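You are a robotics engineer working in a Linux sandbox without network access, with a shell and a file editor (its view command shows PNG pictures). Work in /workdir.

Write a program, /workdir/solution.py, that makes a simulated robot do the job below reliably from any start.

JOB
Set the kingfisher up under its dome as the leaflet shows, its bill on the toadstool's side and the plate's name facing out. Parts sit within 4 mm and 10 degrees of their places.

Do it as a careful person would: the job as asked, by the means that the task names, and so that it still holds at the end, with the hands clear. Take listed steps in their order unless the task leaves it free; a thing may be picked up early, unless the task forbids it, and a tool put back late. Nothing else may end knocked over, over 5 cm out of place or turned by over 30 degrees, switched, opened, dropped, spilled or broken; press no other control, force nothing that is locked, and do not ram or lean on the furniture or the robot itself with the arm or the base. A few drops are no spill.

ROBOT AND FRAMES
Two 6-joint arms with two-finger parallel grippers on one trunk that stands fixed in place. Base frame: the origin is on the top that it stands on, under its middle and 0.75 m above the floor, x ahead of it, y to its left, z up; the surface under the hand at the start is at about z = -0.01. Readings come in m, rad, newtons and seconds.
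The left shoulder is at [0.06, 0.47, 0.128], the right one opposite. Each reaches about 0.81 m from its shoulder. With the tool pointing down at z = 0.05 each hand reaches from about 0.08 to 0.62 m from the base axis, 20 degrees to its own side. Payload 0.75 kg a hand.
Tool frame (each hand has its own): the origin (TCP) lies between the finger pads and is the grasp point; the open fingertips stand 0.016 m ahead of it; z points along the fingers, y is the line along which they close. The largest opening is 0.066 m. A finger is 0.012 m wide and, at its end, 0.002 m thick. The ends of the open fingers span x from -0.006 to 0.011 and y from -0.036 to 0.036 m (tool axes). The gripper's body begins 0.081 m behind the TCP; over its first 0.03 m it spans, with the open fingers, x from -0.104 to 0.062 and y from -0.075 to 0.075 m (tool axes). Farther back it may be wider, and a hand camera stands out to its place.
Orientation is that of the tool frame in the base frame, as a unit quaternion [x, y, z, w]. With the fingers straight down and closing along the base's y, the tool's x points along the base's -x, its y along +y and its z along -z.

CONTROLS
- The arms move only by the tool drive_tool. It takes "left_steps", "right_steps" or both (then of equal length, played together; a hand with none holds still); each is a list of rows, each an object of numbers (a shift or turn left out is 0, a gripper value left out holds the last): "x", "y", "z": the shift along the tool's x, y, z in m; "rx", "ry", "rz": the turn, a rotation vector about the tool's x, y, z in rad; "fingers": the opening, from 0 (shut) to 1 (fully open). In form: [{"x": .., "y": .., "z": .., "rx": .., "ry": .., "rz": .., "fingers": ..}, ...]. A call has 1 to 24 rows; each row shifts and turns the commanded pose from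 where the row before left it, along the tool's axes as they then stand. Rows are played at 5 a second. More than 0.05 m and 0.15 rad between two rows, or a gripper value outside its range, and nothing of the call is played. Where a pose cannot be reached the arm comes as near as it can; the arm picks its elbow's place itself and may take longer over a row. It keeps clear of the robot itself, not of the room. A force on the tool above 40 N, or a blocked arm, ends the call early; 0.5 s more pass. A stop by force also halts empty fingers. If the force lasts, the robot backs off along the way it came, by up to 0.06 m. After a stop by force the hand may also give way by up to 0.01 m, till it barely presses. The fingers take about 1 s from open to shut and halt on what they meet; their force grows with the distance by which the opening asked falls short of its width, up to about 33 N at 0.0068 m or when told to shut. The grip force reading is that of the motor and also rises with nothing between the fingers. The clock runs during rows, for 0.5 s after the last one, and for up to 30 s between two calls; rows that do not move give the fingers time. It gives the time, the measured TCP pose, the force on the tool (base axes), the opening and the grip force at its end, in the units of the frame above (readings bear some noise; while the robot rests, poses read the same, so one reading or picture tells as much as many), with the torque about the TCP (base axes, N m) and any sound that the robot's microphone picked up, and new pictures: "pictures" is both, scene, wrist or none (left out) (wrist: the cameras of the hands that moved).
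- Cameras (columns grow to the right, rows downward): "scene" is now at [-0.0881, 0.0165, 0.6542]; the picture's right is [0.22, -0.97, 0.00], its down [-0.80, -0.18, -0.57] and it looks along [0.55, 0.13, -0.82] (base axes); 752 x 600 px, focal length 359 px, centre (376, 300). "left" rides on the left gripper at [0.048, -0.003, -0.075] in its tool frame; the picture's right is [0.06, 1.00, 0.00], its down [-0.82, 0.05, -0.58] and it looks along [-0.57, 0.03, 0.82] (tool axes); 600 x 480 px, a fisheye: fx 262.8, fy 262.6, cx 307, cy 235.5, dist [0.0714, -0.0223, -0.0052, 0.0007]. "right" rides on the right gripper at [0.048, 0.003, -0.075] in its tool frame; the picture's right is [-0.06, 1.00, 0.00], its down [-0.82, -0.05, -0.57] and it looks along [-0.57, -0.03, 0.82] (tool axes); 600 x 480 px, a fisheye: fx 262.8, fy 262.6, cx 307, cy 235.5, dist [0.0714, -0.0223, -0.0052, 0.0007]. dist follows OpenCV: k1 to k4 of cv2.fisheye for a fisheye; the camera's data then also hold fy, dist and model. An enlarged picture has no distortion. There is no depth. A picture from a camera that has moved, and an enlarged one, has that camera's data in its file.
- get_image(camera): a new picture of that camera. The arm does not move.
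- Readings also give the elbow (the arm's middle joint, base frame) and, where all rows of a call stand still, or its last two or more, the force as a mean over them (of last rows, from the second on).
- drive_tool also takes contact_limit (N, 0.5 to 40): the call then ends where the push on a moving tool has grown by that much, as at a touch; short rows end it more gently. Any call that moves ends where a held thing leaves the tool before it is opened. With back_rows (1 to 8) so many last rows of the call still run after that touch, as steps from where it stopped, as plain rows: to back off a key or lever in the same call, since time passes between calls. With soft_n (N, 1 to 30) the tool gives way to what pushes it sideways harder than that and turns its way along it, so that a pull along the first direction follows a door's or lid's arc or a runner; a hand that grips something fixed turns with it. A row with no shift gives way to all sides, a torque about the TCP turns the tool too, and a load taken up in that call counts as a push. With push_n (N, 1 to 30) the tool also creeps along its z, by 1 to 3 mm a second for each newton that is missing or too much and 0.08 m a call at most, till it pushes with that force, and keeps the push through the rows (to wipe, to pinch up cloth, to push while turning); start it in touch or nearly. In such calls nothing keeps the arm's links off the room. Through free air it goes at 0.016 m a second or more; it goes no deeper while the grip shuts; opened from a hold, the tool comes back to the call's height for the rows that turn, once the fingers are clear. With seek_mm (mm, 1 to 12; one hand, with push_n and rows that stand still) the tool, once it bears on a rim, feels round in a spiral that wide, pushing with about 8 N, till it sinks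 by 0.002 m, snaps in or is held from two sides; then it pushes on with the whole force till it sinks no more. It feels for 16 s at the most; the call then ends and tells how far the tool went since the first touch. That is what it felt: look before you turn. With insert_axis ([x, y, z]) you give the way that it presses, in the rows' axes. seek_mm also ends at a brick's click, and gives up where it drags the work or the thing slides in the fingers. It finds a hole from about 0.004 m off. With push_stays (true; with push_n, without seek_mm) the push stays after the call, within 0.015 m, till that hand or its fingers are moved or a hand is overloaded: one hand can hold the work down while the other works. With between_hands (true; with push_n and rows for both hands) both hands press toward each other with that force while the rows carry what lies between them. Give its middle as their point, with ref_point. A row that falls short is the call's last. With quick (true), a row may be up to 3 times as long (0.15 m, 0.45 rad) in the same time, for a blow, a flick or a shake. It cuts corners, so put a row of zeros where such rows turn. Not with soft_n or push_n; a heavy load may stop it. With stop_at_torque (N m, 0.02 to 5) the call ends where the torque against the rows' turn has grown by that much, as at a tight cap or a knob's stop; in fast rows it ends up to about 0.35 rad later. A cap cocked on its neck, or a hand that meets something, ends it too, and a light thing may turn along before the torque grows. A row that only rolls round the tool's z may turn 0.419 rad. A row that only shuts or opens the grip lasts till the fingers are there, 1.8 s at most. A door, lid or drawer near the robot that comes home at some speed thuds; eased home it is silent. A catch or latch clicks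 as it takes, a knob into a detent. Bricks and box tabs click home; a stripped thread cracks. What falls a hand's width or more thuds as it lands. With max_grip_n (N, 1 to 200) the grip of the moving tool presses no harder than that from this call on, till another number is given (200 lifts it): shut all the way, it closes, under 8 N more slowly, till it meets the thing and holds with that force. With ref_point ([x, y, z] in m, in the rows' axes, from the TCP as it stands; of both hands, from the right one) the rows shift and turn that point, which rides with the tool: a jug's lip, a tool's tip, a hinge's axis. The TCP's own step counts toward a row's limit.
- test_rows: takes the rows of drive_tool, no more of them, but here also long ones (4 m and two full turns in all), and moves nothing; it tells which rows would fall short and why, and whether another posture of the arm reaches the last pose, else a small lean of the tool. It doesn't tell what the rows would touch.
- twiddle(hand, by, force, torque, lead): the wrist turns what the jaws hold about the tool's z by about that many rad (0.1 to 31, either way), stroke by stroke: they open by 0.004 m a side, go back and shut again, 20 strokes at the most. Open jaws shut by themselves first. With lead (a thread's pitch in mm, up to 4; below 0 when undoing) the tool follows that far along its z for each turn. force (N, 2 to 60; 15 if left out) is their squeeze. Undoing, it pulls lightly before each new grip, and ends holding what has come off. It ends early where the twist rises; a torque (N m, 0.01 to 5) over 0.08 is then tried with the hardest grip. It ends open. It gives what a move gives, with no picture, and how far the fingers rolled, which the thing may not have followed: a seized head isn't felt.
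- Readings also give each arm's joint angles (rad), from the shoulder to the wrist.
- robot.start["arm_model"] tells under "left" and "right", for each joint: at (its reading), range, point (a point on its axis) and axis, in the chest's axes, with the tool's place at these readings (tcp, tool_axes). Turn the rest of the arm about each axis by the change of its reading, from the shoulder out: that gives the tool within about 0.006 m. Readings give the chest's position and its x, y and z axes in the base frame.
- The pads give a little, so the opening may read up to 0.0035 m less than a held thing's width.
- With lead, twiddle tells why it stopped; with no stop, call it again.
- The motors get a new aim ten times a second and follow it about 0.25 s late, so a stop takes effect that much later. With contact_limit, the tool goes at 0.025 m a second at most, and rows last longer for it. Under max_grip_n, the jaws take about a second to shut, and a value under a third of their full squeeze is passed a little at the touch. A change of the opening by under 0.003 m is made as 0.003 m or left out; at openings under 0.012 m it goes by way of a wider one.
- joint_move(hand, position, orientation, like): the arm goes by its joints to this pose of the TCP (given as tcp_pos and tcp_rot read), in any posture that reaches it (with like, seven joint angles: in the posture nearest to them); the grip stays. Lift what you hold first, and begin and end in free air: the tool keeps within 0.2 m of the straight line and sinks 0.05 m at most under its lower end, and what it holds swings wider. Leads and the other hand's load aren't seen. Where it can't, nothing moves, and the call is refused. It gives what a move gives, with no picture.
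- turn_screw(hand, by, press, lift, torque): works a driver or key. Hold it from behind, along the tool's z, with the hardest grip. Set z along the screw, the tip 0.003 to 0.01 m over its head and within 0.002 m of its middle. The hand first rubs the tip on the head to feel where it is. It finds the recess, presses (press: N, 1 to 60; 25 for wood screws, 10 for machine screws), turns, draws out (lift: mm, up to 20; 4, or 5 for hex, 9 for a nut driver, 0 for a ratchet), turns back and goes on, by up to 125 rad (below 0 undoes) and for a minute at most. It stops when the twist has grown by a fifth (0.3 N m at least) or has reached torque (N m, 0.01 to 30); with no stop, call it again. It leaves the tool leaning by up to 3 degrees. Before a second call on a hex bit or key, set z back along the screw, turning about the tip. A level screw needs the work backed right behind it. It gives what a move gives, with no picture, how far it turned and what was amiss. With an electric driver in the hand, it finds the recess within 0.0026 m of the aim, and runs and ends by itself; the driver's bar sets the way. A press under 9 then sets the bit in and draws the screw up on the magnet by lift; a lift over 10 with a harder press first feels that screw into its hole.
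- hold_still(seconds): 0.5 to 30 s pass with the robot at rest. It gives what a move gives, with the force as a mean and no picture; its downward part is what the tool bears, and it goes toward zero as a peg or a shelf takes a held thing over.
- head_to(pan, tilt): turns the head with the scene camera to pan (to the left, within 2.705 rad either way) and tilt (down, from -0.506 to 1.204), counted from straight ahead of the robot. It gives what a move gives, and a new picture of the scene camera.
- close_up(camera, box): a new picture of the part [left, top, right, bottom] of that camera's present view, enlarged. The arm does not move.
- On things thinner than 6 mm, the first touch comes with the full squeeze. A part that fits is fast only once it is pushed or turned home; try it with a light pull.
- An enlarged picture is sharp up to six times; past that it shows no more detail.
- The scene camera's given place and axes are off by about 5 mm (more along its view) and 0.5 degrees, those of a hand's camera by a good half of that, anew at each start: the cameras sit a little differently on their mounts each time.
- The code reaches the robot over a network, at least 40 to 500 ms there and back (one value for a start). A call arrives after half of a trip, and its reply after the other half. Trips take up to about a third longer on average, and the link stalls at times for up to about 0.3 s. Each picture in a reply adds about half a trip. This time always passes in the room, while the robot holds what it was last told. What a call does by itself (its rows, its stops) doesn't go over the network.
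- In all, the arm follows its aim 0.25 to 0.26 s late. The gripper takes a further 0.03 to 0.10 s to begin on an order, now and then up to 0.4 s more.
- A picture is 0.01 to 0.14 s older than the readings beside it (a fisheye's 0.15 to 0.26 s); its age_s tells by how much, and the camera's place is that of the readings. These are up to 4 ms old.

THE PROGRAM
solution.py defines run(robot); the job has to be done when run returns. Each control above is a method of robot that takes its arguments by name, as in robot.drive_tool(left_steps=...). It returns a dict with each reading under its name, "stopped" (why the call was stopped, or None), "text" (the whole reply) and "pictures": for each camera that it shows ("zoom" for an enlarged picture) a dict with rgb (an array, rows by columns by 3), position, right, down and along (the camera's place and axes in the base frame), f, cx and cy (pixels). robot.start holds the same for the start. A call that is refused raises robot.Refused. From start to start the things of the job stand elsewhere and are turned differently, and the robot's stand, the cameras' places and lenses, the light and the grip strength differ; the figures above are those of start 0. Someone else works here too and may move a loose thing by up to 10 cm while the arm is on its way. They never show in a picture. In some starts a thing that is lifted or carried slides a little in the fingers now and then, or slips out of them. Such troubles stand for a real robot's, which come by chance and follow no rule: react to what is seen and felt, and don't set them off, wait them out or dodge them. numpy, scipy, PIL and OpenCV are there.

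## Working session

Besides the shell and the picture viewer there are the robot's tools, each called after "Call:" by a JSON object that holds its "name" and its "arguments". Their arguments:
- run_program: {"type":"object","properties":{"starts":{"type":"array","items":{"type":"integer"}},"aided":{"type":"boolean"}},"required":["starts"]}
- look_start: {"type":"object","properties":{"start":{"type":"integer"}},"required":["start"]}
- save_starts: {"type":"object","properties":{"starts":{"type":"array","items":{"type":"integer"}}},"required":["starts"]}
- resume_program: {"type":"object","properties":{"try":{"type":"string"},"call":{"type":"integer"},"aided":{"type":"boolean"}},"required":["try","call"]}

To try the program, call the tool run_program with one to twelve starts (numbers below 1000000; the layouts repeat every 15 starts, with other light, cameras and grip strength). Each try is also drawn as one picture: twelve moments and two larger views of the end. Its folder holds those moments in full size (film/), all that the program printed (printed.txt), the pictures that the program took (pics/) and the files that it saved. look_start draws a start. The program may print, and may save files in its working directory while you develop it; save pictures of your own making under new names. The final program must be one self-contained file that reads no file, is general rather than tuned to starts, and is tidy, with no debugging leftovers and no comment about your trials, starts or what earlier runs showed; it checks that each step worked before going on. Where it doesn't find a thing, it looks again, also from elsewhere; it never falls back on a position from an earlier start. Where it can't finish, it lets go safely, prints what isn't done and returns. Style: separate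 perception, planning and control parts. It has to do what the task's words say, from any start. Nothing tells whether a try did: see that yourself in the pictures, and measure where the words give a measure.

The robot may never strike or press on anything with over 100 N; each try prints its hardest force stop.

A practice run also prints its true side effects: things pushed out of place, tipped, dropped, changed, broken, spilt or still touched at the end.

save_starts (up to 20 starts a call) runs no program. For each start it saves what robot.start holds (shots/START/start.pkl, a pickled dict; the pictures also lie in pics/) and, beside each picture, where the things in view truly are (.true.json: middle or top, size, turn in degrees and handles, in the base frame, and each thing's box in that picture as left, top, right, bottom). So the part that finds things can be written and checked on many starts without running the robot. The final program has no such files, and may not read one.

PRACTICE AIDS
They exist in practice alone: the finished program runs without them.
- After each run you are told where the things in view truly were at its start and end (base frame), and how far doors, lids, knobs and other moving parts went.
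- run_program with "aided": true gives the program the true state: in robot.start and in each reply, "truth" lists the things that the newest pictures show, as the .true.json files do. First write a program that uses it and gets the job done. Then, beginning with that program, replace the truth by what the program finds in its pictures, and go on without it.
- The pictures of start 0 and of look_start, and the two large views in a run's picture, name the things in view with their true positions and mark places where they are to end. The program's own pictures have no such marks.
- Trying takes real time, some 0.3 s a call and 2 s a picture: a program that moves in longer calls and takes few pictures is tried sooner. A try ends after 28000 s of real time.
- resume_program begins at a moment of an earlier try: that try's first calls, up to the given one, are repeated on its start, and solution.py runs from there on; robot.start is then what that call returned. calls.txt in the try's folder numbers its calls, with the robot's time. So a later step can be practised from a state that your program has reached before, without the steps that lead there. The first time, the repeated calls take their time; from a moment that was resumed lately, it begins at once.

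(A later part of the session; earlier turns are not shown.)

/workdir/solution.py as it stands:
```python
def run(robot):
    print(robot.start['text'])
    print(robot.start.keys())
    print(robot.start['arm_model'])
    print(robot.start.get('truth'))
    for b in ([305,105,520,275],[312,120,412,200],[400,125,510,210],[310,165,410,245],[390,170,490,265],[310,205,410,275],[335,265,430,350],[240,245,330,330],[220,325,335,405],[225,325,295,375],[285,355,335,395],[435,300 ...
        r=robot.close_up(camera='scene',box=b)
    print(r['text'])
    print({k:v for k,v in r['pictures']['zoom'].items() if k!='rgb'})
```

View /workdir/runs/002_start0/pics/001_zoom.png

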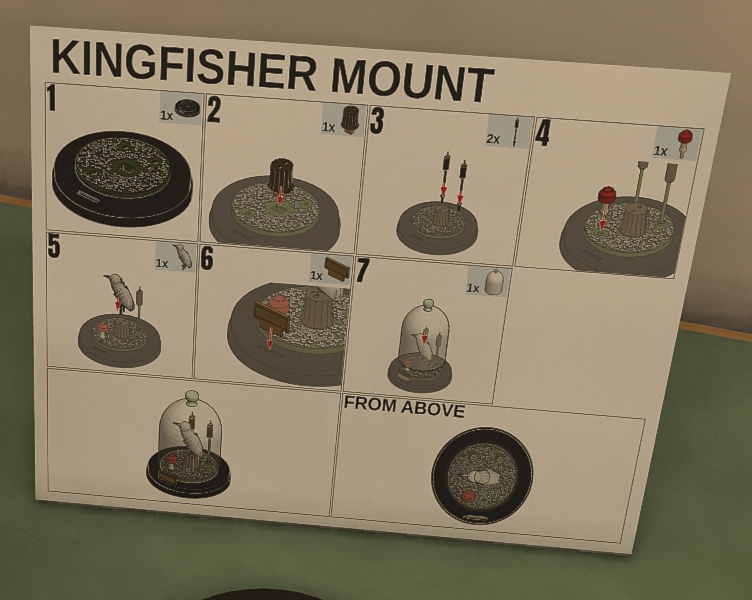

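View /workdir/runs/002_start0/pics/002_zoom.png

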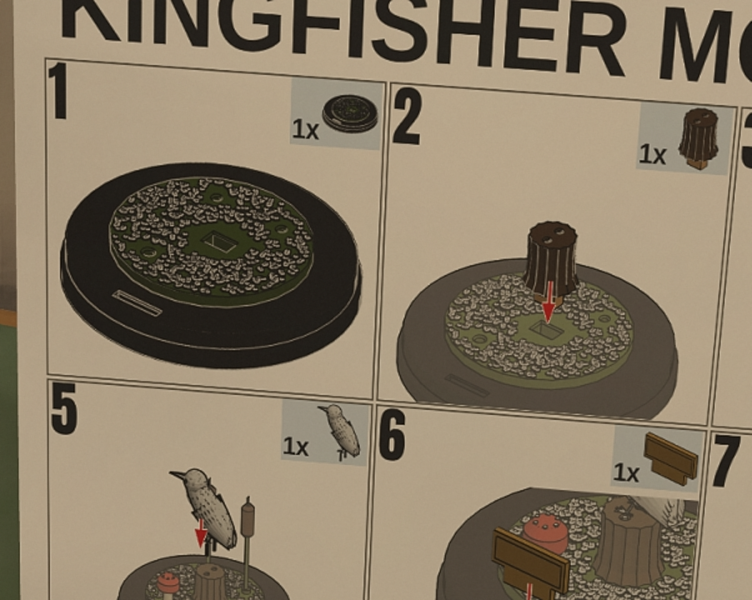

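View /workdir/runs/002_start0/pics/003_zoom.png

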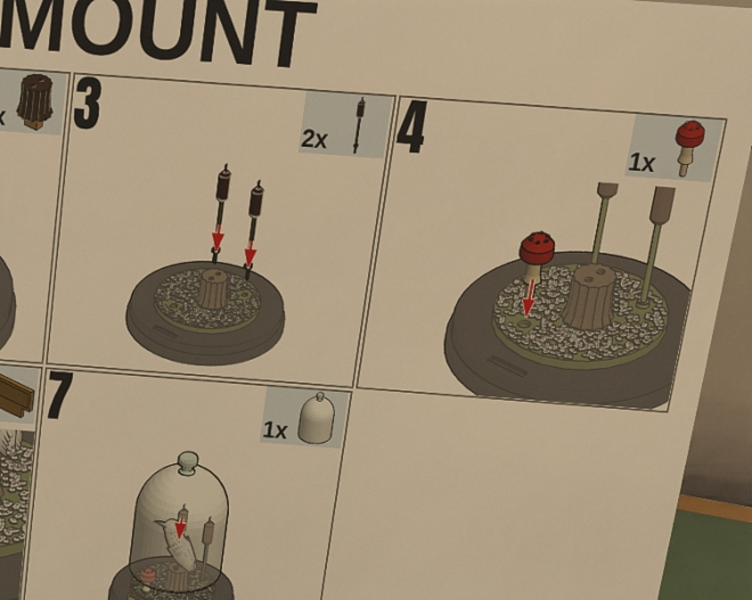

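View /workdir/runs/002_start0/pics/004_zoom.png

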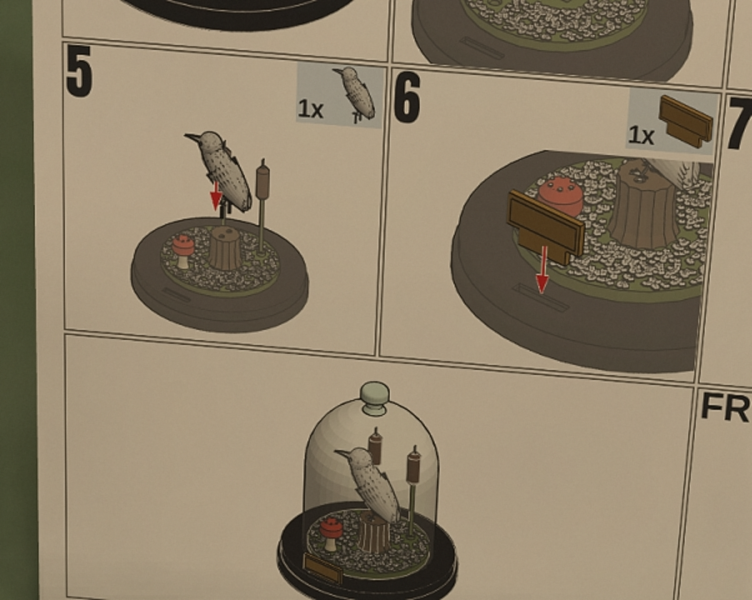

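View /workdir/runs/002_start0/pics/005_zoom.png

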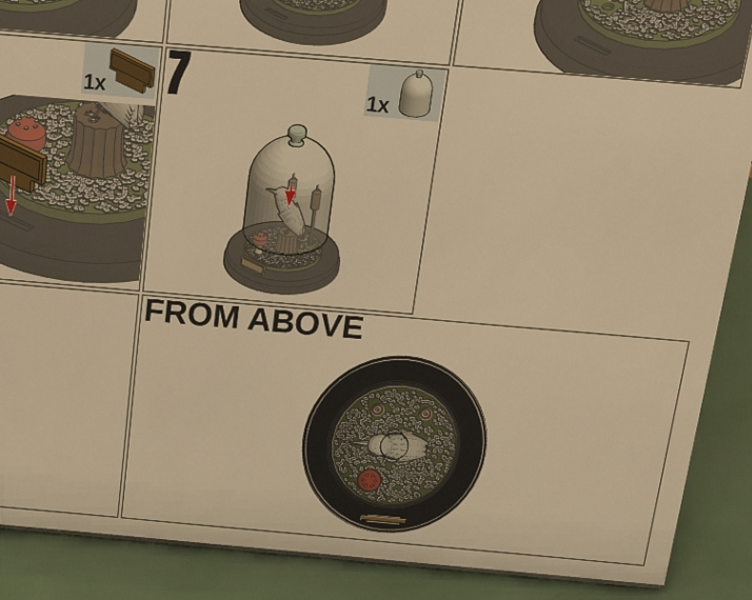

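View /workdir/runs/002_start0/pics/006_zoom.png

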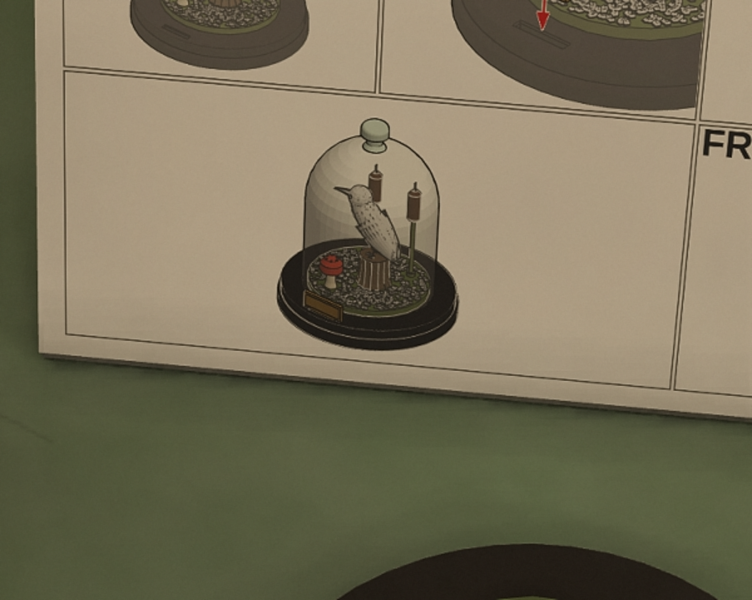

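View /workdir/runs/002_start0/pics/007_zoom.png

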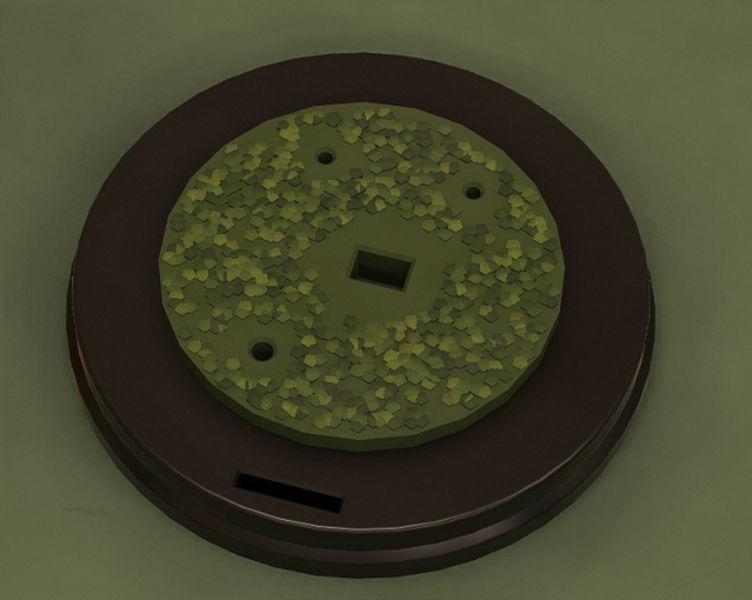

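View /workdir/runs/002_start0/pics/008_zoom.png

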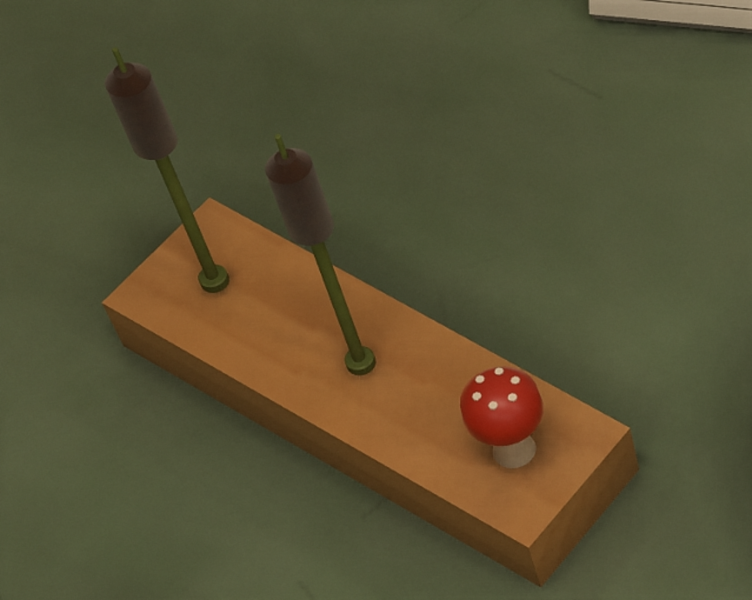

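View /workdir/runs/002_start0/pics/009_zoom.png

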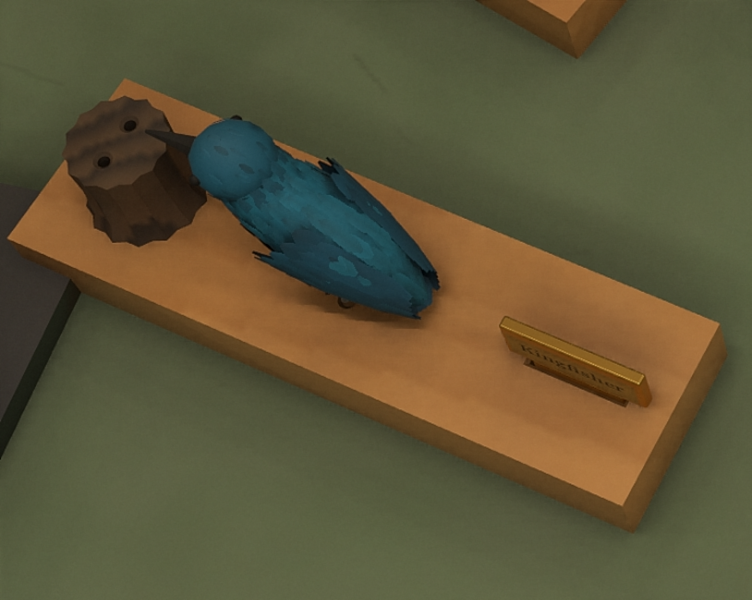

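View /workdir/runs/002_start0/pics/012_zoom.png

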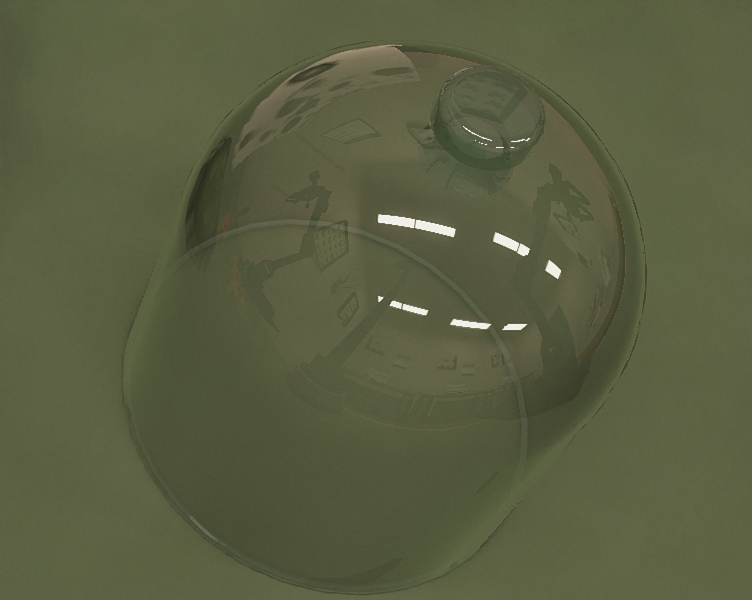

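```bash
cd /workdir; mkdir -p dev tmp; cat > dev/mont.py <<'E'
import sys,cv2,numpy as np
def mont(ims,cols,w=None,out='tmp/m.png',labels=None):
    ims=[cv2.imread(i) if isinstance(i,str) else i for i in ims]
    w=w or ims[0].shape[1]
    h=int(ims[0].shape[0]*w/ims[0].shape[1])
    ims=[cv2.resize(i,(w,h),interpolation=cv2.INTER_AREA) for i in ims]
    if labels:
        for i,l in zip(ims,labels): cv2.putText(i,str(l),(3,14),0,0.45,(0,255,255),1)
    while len(ims)%cols: ims.append(np.zeros_like(ims[0]))
    cv2.imwrite(out,np.vstack([np.hstack(ims[i:i+cols]) for i in range(0,len(ims),cols)]))
if __name__=='__main__':
    mont(sys.argv[3:],int(sys.argv[1]),int(sys.argv[2]),labels=[s.split('/')[-1] for s in sys.argv[3:]])
E
python3 - <<'E'
import pickle,json,sys,numpy as np
sys.path.insert(0,'dev')
from mont import mont
ims=[]
for s in range(15):
    d=pickle.load(open(f'shots/{s}/start.pkl','rb'))
    ims.append(d['pictures']['scene']['rgb'][...,::-1].copy())
    T={}
    for c in ('scene','left','right'):
        for t in json.load(open(f'shots/{s}/pics/000_{c}.true.json'))['things']:
            T[(t['name'],tuple(t['centre']))]=t
    print(s,d['left_tcp_pos'],d['right_tcp_pos'],d['head pan, tilt'],d['pictures']['scene']['f'],d['pictures']['left']['f'])
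    print('  ','; '.join(f"{t['name'].split()[-1] if 'block' not in t['name'] else t['name'][:4]+'B'} {t['centre']} {t['yaw']:.0f}" for t in T.values()))
    sz=[t['size'] for t in T.values()]
    if s==0: s0=sz
    if sz!=s0: print(sz)
mont(ims,4,500,labels=range(15))
E
```

```text
0 [0.3029, 0.3482, 0.3099] [0.3957, -0.4693, 0.204] [0.227, 0.967] 359.0 262.8
   stump [0.17, 0.345, 0.023] -101; bulrush [0.326, 0.369, 0.057] -109; bulrush [0.306, 0.312, 0.057] -109; toadstool [0.287, 0.255, 0.024] -109; kingfisher [0.159, 0.287, 0.042] -101; plate [0.142, 0.197, 0.019] -101; dome [0.246, -0.123, 0.085] -120; grouB [0.306, 0.312, 0.002] -109; birdB [0.156, 0.271, 0.002] -101; plinth [0.335, 0.099, 0.005] -94; leaflet [0.595, 0.097, 0.123] -84
1 [0.3688, 0.4363, 0.292] [0.3955, -0.4696, 0.2045] [0.38, 0.899] 297.0 262.8
   stump [0.248, 0.455, 0.03] -90; bulrush [0.367, 0.389, 0.064] -94; bulrush [0.363, 0.329, 0.064] -94; toadstool [0.36, 0.269, 0.031] -94; kingfisher [0.248, 0.395, 0.049] -90; plate [0.248, 0.305, 0.026] -90; dome [0.272, -0.092, 0.092] -129; grouB [0.363, 0.329, 0.009] -94; birdB [0.248, 0.38, 0.009] -90; leaflet [0.617, 0.22, 0.13] -111; plinth [0.333, 0.118, 0.012] -92
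[[0.03, 0.03, 0.047], [0.013, 0.013, 0.116], [0.013, 0.013, 0.116], [0.024, 0.024, 0.049], [0.079, 0.028, 0.085], [0.046, 0.004, 0.027], [0.136, 0.136, 0.189], [0.17, 0.05, 0.024], [0.21, 0.06, 0.024], [0.42, 0.193, 0.265], [0.184, 0.184, 0.03]]
2 [0.2867, 0.3055, 0.3236] [0.3956, -0.4698, 0.2038] [0.284, 1.04] 376.2 262.8
   stump [0.216, 0.459, 0.03] -110; bulrush [0.382, 0.413, 0.065] -91; bulrush [0.381, 0.353, 0.065] -91; toadstool [0.38, 0.293, 0.031] -91; kingfisher [0.196, 0.404, 0.05] -110; plate [0.164, 0.319, 0.026] -110; dome [0.259, -0.097, 0.092] -64; grouB [0.381, 0.353, 0.01] -91; birdB [0.19, 0.389, 0.01] -110; plinth [0.302, 0.146, 0.013] -90; leaflet [0.539, 0.218, 0.13] -89
3 [0.3588, 0.4304, 0.2529] [0.3952, -0.4692, 0.2043] [0.396, 0.897] 383.9 262.8
   stump [0.24, 0.448, 0.024] -94; bulrush [0.377, 0.404, 0.058] -94; bulrush [0.373, 0.344, 0.058] -94; toadstool [0.369, 0.285, 0.025] -94; kingfisher [0.236, 0.389, 0.043] -94; plate [0.229, 0.298, 0.02] -94; dome [0.268, -0.046, 0.086] -85; grouB [0.373, 0.344, 0.003] -94; birdB [0.234, 0.373, 0.003] -94; plinth [0.335, 0.143, 0.006] -92; leaflet [0.569, 0.126, 0.124] -84
4 [0.286, 0.43, 0.3229] [0.3956, -0.4698, 0.2043] [0.197, 1.087] 382.9 262.8
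   stump [0.152, 0.361, 0.029] -115; bulrush [0.357, 0.343, 0.063] -111; bulrush [0.336, 0.287, 0.063] -111; toadstool [0.314, 0.231, 0.03] -111; kingfisher [0.126, 0.308, 0.048] -115; plate [0.088, 0.226, 0.025] -115; dome [0.254, -0.141, 0.091] -66; grouB [0.336, 0.287, 0.008] -111; birdB [0.12, 0.293, 0.008] -115; leaflet [0.558, 0.19, 0.129] -79
[[0.03, 0.03, 0.047], [0.013, 0.013, 0.116], [0.013, 0.013, 0.116], [0.024, 0.024, 0.049], [0.079, 0.028, 0.085], [0.046, 0.004, 0.027], [0.136, 0.136, 0.189], [0.17, 0.05, 0.024], [0.21, 0.06, 0.024], [0.42, 0.193, 0.265]]
5 [0.3545, 0.4732, 0.303] [0.3954, -0.4692, 0.2039] [0.319, 1.143] 299.0 262.8
   stump [0.28, 0.462, 0.027] -100; bulrush [0.388, 0.435, 0.062] -86; bulrush [0.393, 0.375, 0.062] -86; toadstool [0.397, 0.315, 0.028] -86; kingfisher [0.27, 0.403, 0.047] -100; plate [0.255, 0.314, 0.023] -100; dome [0.181, -0.064, 0.089] -85; grouB [0.393, 0.375, 0.007] -86; birdB [0.268, 0.388, 0.007] -100; leaflet [0.588, 0.16, 0.127] -85
[[0.03, 0.03, 0.047], [0.013, 0.013, 0.116], [0.013, 0.013, 0.116], [0.024, 0.024, 0.049], [0.079, 0.028, 0.085], [0.046, 0.004, 0.027], [0.136, 0.136, 0.189], [0.17, 0.05, 0.024], [0.21, 0.06, 0.024], [0.42, 0.193, 0.265]]
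6 [0.3532, 0.4586, 0.2402] [0.3951, -0.4694, 0.2036] [0.426, 1.072] 322.4 262.8
   stump [0.195, 0.449, 0.023] -87; bulrush [0.361, 0.374, 0.058] -55; bulrush [0.396, 0.324, 0.058] -55; toadstool [0.43, 0.275, 0.024] -55; kingfisher [0.198, 0.39, 0.042] -87; plate [0.202, 0.299, 0.019] -87; dome [0.212, -0.064, 0.085] -93; grouB [0.396, 0.324, 0.003] -55; birdB [0.199, 0.374, 0.003] -87; plinth [0.318, 0.11, 0.006] -92
[[0.03, 0.03, 0.047], [0.013, 0.013, 0.116], [0.013, 0.013, 0.116], [0.024, 0.024, 0.049], [0.079, 0.028, 0.085], [0.046, 0.004, 0.027], [0.136, 0.136, 0.189], [0.17, 0.05, 0.024], [0.21, 0.06, 0.024], [0.184, 0.184, 0.03]]
7 [0.3917, 0.4361, 0.2793] [0.3959, -0.4703, 0.2049] [0.079, 0.991] 355.8 262.8
   stump [0.112, 0.331, 0.028] -82; bulrush [0.234, 0.348, 0.063] -48; bulrush [0.274, 0.303, 0.063] -48; toadstool [0.314, 0.259, 0.029] -48; kingfisher [0.121, 0.272, 0.047] -82; plate [0.133, 0.182, 0.024] -82; dome [0.242, -0.138, 0.09] -106; grouB [0.274, 0.303, 0.008] -48; leaflet [0.634, 0.155, 0.128] -92; birdB [0.123, 0.256, 0.008] -82
[[0.03, 0.03, 0.047], [0.013, 0.013, 0.116], [0.013, 0.013, 0.116], [0.024, 0.024, 0.049], [0.079, 0.028, 0.085], [0.046, 0.004, 0.027], [0.136, 0.136, 0.189], [0.17, 0.05, 0.024], [0.42, 0.193, 0.265], [0.21, 0.06, 0.024]]
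8 [0.3546, 0.4546, 0.2542] [0.2898, -0.4123, 0.2023] [0.178, 1.169] 309.7 262.8
   stump [0.17, 0.377, 0.024] -134; bulrush [0.458, 0.217, 0.059] -153; bulrush [0.404, 0.19, 0.059] -153; toadstool [0.351, 0.163, 0.025] -153; kingfisher [0.13, 0.334, 0.044] -134; plate [0.067, 0.269, 0.02] -134; dome [0.101, -0.131, 0.086] -142; grouB [0.404, 0.19, 0.004] -153; birdB [0.119, 0.323, 0.004] -134; leaflet [0.477, -0.065, 0.124] -130
[[0.03, 0.03, 0.047], [0.013, 0.013, 0.116], [0.013, 0.013, 0.116], [0.024, 0.024, 0.049], [0.079, 0.028, 0.085], [0.046, 0.004, 0.027], [0.136, 0.136, 0.189], [0.17, 0.05, 0.024], [0.21, 0.06, 0.024], [0.42, 0.193, 0.265]]
9 [0.2825, 0.364, 0.2865] [0.3954, -0.47, 0.2035] [0.11, 1.035] 332.5 262.8
   stump [0.22, 0.447, 0.026] -97; bulrush [0.387, 0.37, 0.06] -130; bulrush [0.348, 0.324, 0.06] -130; toadstool [0.309, 0.278, 0.027] -130; kingfisher [0.213, 0.388, 0.045] -97; plate [0.203, 0.298, 0.022] -97; dome [0.262, -0.104, 0.088] -126; birdB [0.212, 0.373, 0.005] -97; grouB [0.348, 0.324, 0.005] -130; plinth [0.334, 0.132, 0.008] -92; leaflet [0.578, 0.14, 0.126] -93
[[0.03, 0.03, 0.047], [0.013, 0.013, 0.116], [0.013, 0.013, 0.116], [0.024, 0.024, 0.049], [0.079, 0.028, 0.085], [0.046, 0.004, 0.027], [0.136, 0.136, 0.189], [0.21, 0.06, 0.024], [0.17, 0.05, 0.024], [0.184, 0.184, 0.03], [0.42, 0.193, 0.265]]
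10 [0.2674, 0.4013, 0.2841] [0.3955, -0.4693, 0.2039] [0.281, 0.939] 324.1 262.8
   stump [0.189, 0.361, 0.025] -90; bulrush [0.375, 0.385, 0.059] -124; bulrush [0.341, 0.336, 0.059] -124; toadstool [0.307, 0.286, 0.026] -124; kingfisher [0.189, 0.302, 0.044] -90; plate [0.188, 0.211, 0.021] -90; dome [0.285, -0.086, 0.087] -78; grouB [0.341, 0.336, 0.004] -124; birdB [0.189, 0.286, 0.004] -90; plinth [0.323, 0.117, 0.007] -95
[[0.03, 0.03, 0.047], [0.013, 0.013, 0.116], [0.013, 0.013, 0.116], [0.024, 0.024, 0.049], [0.079, 0.028, 0.085], [0.046, 0.004, 0.027], [0.136, 0.136, 0.189], [0.17, 0.05, 0.024], [0.21, 0.06, 0.024], [0.184, 0.184, 0.03]]
11 [0.3856, 0.4045, 0.2635] [0.3954, -0.4702, 0.2044] [0.45, 1.035] 371.8 262.8
   stump [0.206, 0.464, 0.025] -82; bulrush [0.336, 0.422, 0.06] -87; bulrush [0.339, 0.363, 0.06] -87; toadstool [0.342, 0.303, 0.026] -87; kingfisher [0.213, 0.405, 0.045] -82; plate [0.225, 0.315, 0.021] -82; dome [0.284, -0.04, 0.087] -81; grouB [0.339, 0.363, 0.005] -87; birdB [0.215, 0.39, 0.005] -82; leaflet [0.593, 0.25, 0.125] -79; plinth [0.284, 0.156, 0.008] -84
[[0.03, 0.03, 0.047], [0.013, 0.013, 0.116], [0.013, 0.013, 0.116], [0.024, 0.024, 0.049], [0.079, 0.028, 0.085], [0.046, 0.004, 0.027], [0.136, 0.136, 0.189], [0.17, 0.05, 0.024], [0.21, 0.06, 0.024], [0.42, 0.193, 0.265], [0.184, 0.184, 0.03]]
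12 [0.3867, 0.4091, 0.2845] [0.3951, -0.47, 0.2042] [-0.021, 0.997] 377.8 262.8
   stump [0.135, 0.273, 0.027] -90; bulrush [0.306, 0.347, 0.062] -81; bulrush [0.316, 0.288, 0.062] -81; toadstool [0.325, 0.228, 0.028] -81; kingfisher [0.135, 0.213, 0.047] -90; plate [0.135, 0.123, 0.023] -90; dome [0.251, -0.141, 0.089] -75; grouB [0.316, 0.288, 0.007] -81; leaflet [0.542, 0.185, 0.128] -97; birdB [0.135, 0.198, 0.007] -90; plinth [0.302, 0.078, 0.01] -85
[[0.03, 0.03, 0.047], [0.013, 0.013, 0.116], [0.013, 0.013, 0.116], [0.024, 0.024, 0.049], [0.079, 0.028, 0.085], [0.046, 0.004, 0.027], [0.136, 0.136, 0.189], [0.17, 0.05, 0.024], [0.42, 0.193, 0.265], [0.21, 0.06, 0.024], [0.184, 0.184, 0.03]]
13 [0.2807, 0.4231, 0.2863] [0.3958, -0.4694, 0.2042] [-0.086, 1.031] 338.5 262.8
   stump [0.139, 0.291, 0.028] -103; bulrush [0.319, 0.295, 0.062] -53; bulrush [0.355, 0.247, 0.062] -53; toadstool [0.392, 0.199, 0.029] -53; kingfisher [0.126, 0.234, 0.047] -103; plate [0.106, 0.145, 0.024] -103; dome [0.236, -0.162, 0.09] -79; grouB [0.355, 0.247, 0.007] -53; birdB [0.122, 0.218, 0.007] -103
[[0.03, 0.03, 0.047], [0.013, 0.013, 0.116], [0.013, 0.013, 0.116], [0.024, 0.024, 0.049], [0.079, 0.028, 0.085], [0.046, 0.004, 0.027], [0.136, 0.136, 0.189], [0.17, 0.05, 0.024], [0.21, 0.06, 0.024]]
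14 [0.4084, 0.4362, 0.2498] [0.3956, -0.4692, 0.2043] [0.204, 0.88] 326.6 262.8
   stump [0.219, 0.452, 0.028] -76; bulrush [0.464, 0.429, 0.063] -127; bulrush [0.428, 0.381, 0.063] -127; toadstool [0.393, 0.333, 0.029] -127; kingfisher [0.233, 0.395, 0.047] -76; plate [0.255, 0.307, 0.024] -76; dome [0.28, -0.055, 0.09] -86; grouB [0.428, 0.381, 0.008] -127; birdB [0.237, 0.379, 0.008] -76; leaflet [0.633, 0.239, 0.128] -88; plinth [0.333, 0.145, 0.011] -91
[[0.03, 0.03, 0.047], [0.013, 0.013, 0.116], [0.013, 0.013, 0.116], [0.024, 0.024, 0.049], [0.079, 0.028, 0.085], [0.046, 0.004, 0.027], [0.136, 0.136, 0.189], [0.17, 0.05, 0.024], [0.21, 0.06, 0.024], [0.42, 0.193, 0.265], [0.184, 0.184, 0.03]]
```

View /workdir/tmp/m.png

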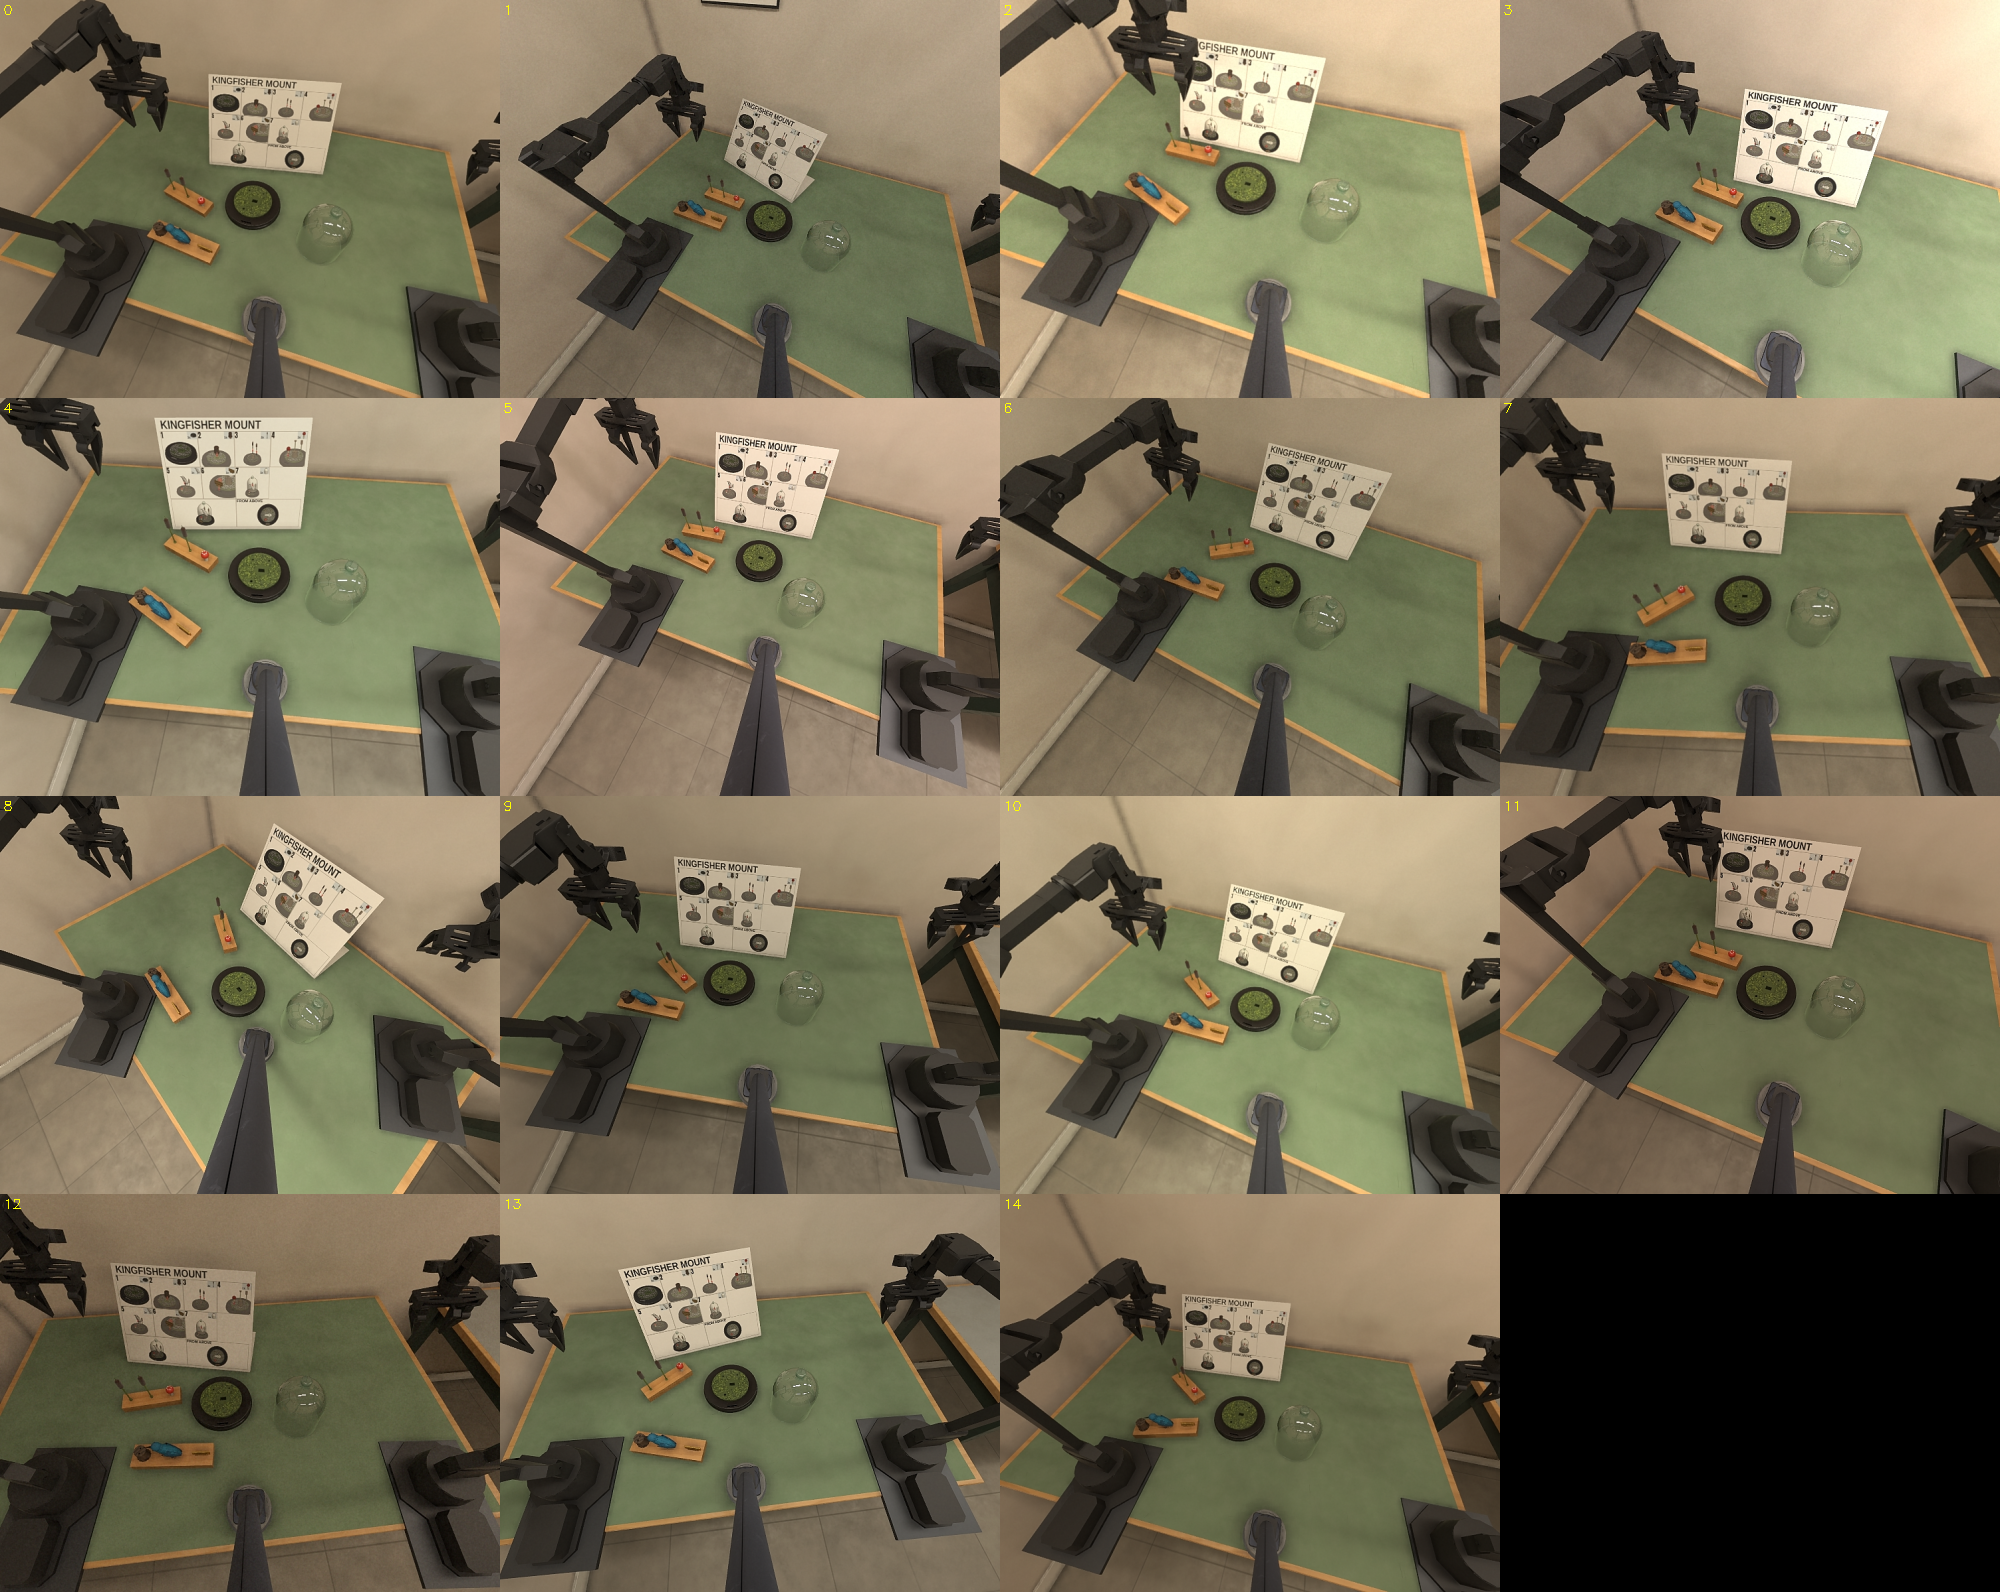

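```bash
cd /workdir; cat > dev/exlib.py <<'E'
import numpy as np, pickle, os
from scipy.spatial.transform import Rotation as Rot
def T_(R,p):
    T=np.eye(4);T[:3,:3]=R;T[:3,3]=p;return T
def pose(r,h): return T_(Rot.from_quat(r[h+'_tcp_rot']).as_matrix(),r[h+'_tcp_pos'])
def tool(p,yaw,tilt):
    # yaw: heading the camera looks along (deg); tilt: lean of fingers toward the heading
    R=Rot.from_euler('z',yaw,degrees=True)*Rot.from_euler('y',180-tilt,degrees=True)
    return T_(R.as_matrix(),p)
class Ex:
    def __init__(s,robot):
        s.r=robot;s.last=robot.start;s.cmd={h:pose(robot.start,h) for h in('left','right')};s.log=[];s.n=0
    def call(s,name,**k):
        r=getattr(s.r,name)(**k);s.n+=1
        if 'left_tcp_pos' in r: s.last=r
        s.log.append((s.n,name,k,{a:b for a,b in r.items() if a!='pictures'},{h:c.copy() for h,c in s.cmd.items()}))
        return r
    def err(s,h):
        M=pose(s.last,h);C=s.cmd[h]
        return np.round((M[:3,3]-C[:3,3])*1000,1),np.round(np.degrees(Rot.from_matrix(M[:3,:3]@C[:3,:3].T).as_rotvec()),2)
    def go(s,h,T,f=None,step=0.03,still=0,**k):
        A=s.cmd[h];d=T[:3,3]-A[:3,3];w=Rot.from_matrix(A[:3,:3].T@T[:3,:3]).as_rotvec()
        n=int(max(1,np.ceil(np.linalg.norm(d)/step),np.ceil(np.linalg.norm(w)/0.13)))
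        rows=[]
        for i in range(n):
            R=A[:3,:3]@Rot.from_rotvec(w*i/n).as_matrix()
            row=dict(zip(('x','y','z','rx','ry','rz'),map(float,np.r_[R.T@d/n,w/n])))
            if f is not None: row['fingers']=f
            rows.append(row)
        rows+=[{'x':0.}]*still
        s.cmd[h]=T.copy()
        for i in range(0,len(rows),24):
            r=s.call('drive_tool',**{h+'_steps':rows[i:i+24]},**k)
        print(s.n,h[0],np.round(T[:3,3]*1000,1),*s.err(h),r[h+'_contact_force'],r[h+'_opening'],r['stopped'] or '')
        return r
    def shift(s,h,d,**k):
        T=s.cmd[h].copy();T[:3,3]+=d;return s.go(h,T,**k)
    def jm(s,h,T,**k):
        r=s.call('joint_move',hand=h,position=[float(v) for v in T[:3,3]],orientation=[float(v) for v in Rot.from_matrix(T[:3,:3]).as_quat()],**k)
        s.cmd[h]=T.copy();print(s.n,'jm',*s.err(h),r[h+'_joint angles'],r['stopped']);return r
    def zoom_scene(s,p,half=63):
        c=s.r.start['pictures']['scene'];d=np.array(p)-c['position'];z=d@c['along']
        u=c['cx']+c['f']*(d@c['right'])/z;v=c['cy']+c['f']*(d@c['down'])/z
        return s.call('close_up',camera='scene',box=[int(max(0,u-half)),int(max(0,v-half*.8)),int(min(752,u+half)),int(min(600,v+half*.8))])
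    def save(s): pickle.dump(s.log,open('log.pkl','wb'))
E
cat dev/exlib.py > solution.py; cat >> solution.py <<'E'
def run(robot):
    print(os.getcwd(), os.listdir('.'))
    e=Ex(robot);h='left'
    r=e.go(h,tool([0.335,0.099,0.09],-50,15),pictures='both');print(r['text'])
    for ax in range(3):
        for sg in (1,-1):
            for i in range(6):
                e.shift(h,np.eye(3)[ax]*sg*0.0015,pictures='wrist')
    r=e.call('close_up',camera='left',box=[150,60,450,300]);print(r['text'],r.keys())
    r=e.call('close_up',camera='left',box=[0,0,600,480]);print(r['text'])
    r=e.call('close_up',camera='left',box=[100,100,200,180]);print(r['text'])
    e.shift(h,[0,0,0],f=0.0,pictures='wrist')
    r=e.call('close_up',camera='left',box=[230,140,380,260])
    e.shift(h,[0,0,0],f=0.3,pictures='wrist')
    e.shift(h,[0,0,0],f=1.0)
    e.zoom_scene([0.32,0.11,0.15],90)
    e.shift(h,[0,0,0.2])
    e.jm(h,tool([0.3,0.3,0.3],-50,15))
    e.shift(h,[0,0,0])
    e.shift(h,[0,0,0],still=5)
    r=e.call('test_rows',left_steps=[{'z':0.1},{'x':-0.6}]);print(r)
    e.save()
E
```

```text
(no output)
```

Call:
{"name": "run_program", "arguments": {"starts": [0]}}

```text
start 0: the program ran to its end; ended at 51 s after 50 calls; force stops 0; side effects: none; picture: runs/003_start0/film.png
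truly, at the start (base frame, m): stump middle [0.17, 0.345, 0.023], turned -101.0 degrees; bulrush middle [0.326, 0.369, 0.057], turned -109.0 degrees; bulrush middle [0.306, 0.312, 0.057], turned -109.0 degrees; toadstool middle [0.287, 0.255, 0.024], turned -109.0 degrees; wired kingfisher middle [0.159, 0.287, 0.042], turned -101.0 degrees; kingfisher plate middle [0.142, 0.197, 0.019], turned -101.0 degrees; knobbed dome middle [0.246, -0.123, 0.085], turned -120.0 degrees; groundwork block middle [0.306, 0.312, 0.002], turned -109.0 degrees; bird block middle [0.156, 0.271, 0.002], turned -101.0 degrees; mossy plinth middle [0.335, 0.099, 0.005], turned -94.0 degrees; kingfisher leaflet middle [0.595, 0.097, 0.123], turned -84.0 degrees
truly, at the end (base frame, m): stump middle [0.17, 0.345, 0.023], turned -101.0 degrees; bulrush middle [0.326, 0.369, 0.057], turned -109.0 degrees; bulrush middle [0.306, 0.312, 0.057], turned -109.0 degrees; toadstool middle [0.287, 0.255, 0.024], turned -109.0 degrees; wired kingfisher middle [0.159, 0.287, 0.042], turned -101.0 degrees; kingfisher plate middle [0.142, 0.197, 0.019], turned -101.0 degrees; knobbed dome middle [0.246, -0.123, 0.085], turned -120.0 degrees; groundwork block middle [0.306, 0.312, 0.002], turned -109.0 degrees; bird block middle [0.156, 0.271, 0.002], turned -101.0 degrees; mossy plinth middle [0.335, 0.099, 0.005], turned -94.0 degrees; kingfisher leaflet middle [0.595, 0.097, 0.123], turned -84.0 degrees
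[335.  103.5  90. ] [  0.1   3.6 -10.2] [1.39 0.79 0.11] [0.1, 1.0, -1.7] 0.0659 
23 l [335. 102.  90.] [-0.3  4.1 -9.7] [1.24 0.74 0.1 ] [-1.4, 4.2, -2.7] 0.0659 
24 l [335.  100.5  90. ] [ 0.3  2.6 -6.8] [0.84 0.42 0.1 ] [-3.3, 4.9, -2.1] 0.0659 
25 l [335.  99.  90.] [ 0.5  2.5 -5.3] [0.64 0.26 0.1 ] [-3.0, 4.8, -2.0] 0.0659 
26 l [335.   99.   91.5] [ 0.9  2.2 -6.1] [0.64 0.26 0.1 ] [-3.3, 5.4, -2.7] 0.0659 
27 l [335.  99.  93.] [ 1.   2.3 -6.2] [0.68 0.37 0.2 ] [-2.4, 5.2, -2.9] 0.0659 
28 l [335.   99.   94.5] [ 0.6  2.2 -7.7] [0.83 0.43 0.2 ] [-1.5, 3.2, -3.3] 0.0659 
29 l [335.  99.  96.] [ 0.4  2.4 -9. ] [0.94 0.63 0.09] [-1.7, 3.0, -3.2] 0.0659 
30 l [335.   99.   97.5] [ 0.2  2.4 -9.5] [1.04 0.58 0.1 ] [-1.9, 3.0, -3.6] 0.0659 
31 l [335.  99.  99.] [  0.2   2.2 -10.4] [1.09 0.68 0.09] [-0.8, 3.5, -3.7] 0.0659 
32 l [335.   99.   97.5] [ 0.2  2.2 -8.9] [1.09 0.68 0.09] [-1.1, 2.3, -2.5] 0.0659 
33 l [335.  99.  96.] [ 0.2  2.2 -7.4] [1.09 0.68 0.09] [-0.2, 0.7, -1.5] 0.0659 
34 l [335.   99.   94.5] [ 0.9  1.6 -5.8] [0.88 0.53 0.2 ] [1.5, -0.3, -0.9] 0.0659 
35 l [335.  99.  93.] [ 1.1  0.5 -3.9] [0.63 0.27 0.2 ] [2.8, -2.0, 1.6] 0.0659 
36 l [335.   99.   91.5] [ 1.7 -0.2 -2.3] [0.47 0.2  0.15] [2.2, -3.7, 3.1] 0.0659 
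37 l [335.  99.  90.] [ 1.8 -0.4 -1.3] [ 0.38 -0.01  0.16] [2.8, -3.5, 2.1] 0.0659 
1.55 times; it has an f, cx and cy of its own dict_keys(['stopped', 'text', '1.55 times; it has an f, cx and cy of its own', 'pictures'])
0.53 times; it has an f, cx and cy of its own
3.61 times; it has an f, cx and cy of its own
41 l [335.  99.  90.] [ 1.9 -0.3 -1.3] [ 0.38 -0.01  0.16] [1.9, -2.7, 1.6] 0.0 
43 l [335.  99.  90.] [ 1.9 -0.3 -1.3] [ 0.38 -0.01  0.16] [-1.8, 3.2, -1.9] 0.02 
44 l [335.  99.  90.] [ 1.9 -0.3 -1.3] [ 0.38 -0.01  0.16] [-2.1, 3.3, -1.8] 0.0659 
46 l [335.  99. 290.] [  0.8   2.4 -10.4] [0.98 0.25 0.39] [-2.6, 5.0, -5.0] 0.0659 
47 jm [ 3.3 -3.  -6.7] [ 0.9   1.   -0.21] [0.569, -0.33, 0.0, 1.71, 0.073, 1.536, -0.3] None
48 l [300. 300. 300.] [ 2.7 -2.3 -7.8] [ 0.99  1.23 -0.07] [6.3, -5.4, 5.3] 0.0659 
49 l [300. 300. 300.] [ 2.7 -2.3 -7.8] [ 0.99  1.23 -0.07] [6.6, -5.2, 5.7] 0.0659 
{'stopped': None, 'text': 'left hand would fall short: row 2 (row 2: the arm is stretched; short by 0.349 m and 0.0 rad; no clear posture reaches the last pose from here)', 'left hand would fall short': 'row 2 (row 2: the arm is stretched; short by 0.349 m and 0.0 rad; no clear posture reaches the last pose from here)', 'pictures': {}}
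```

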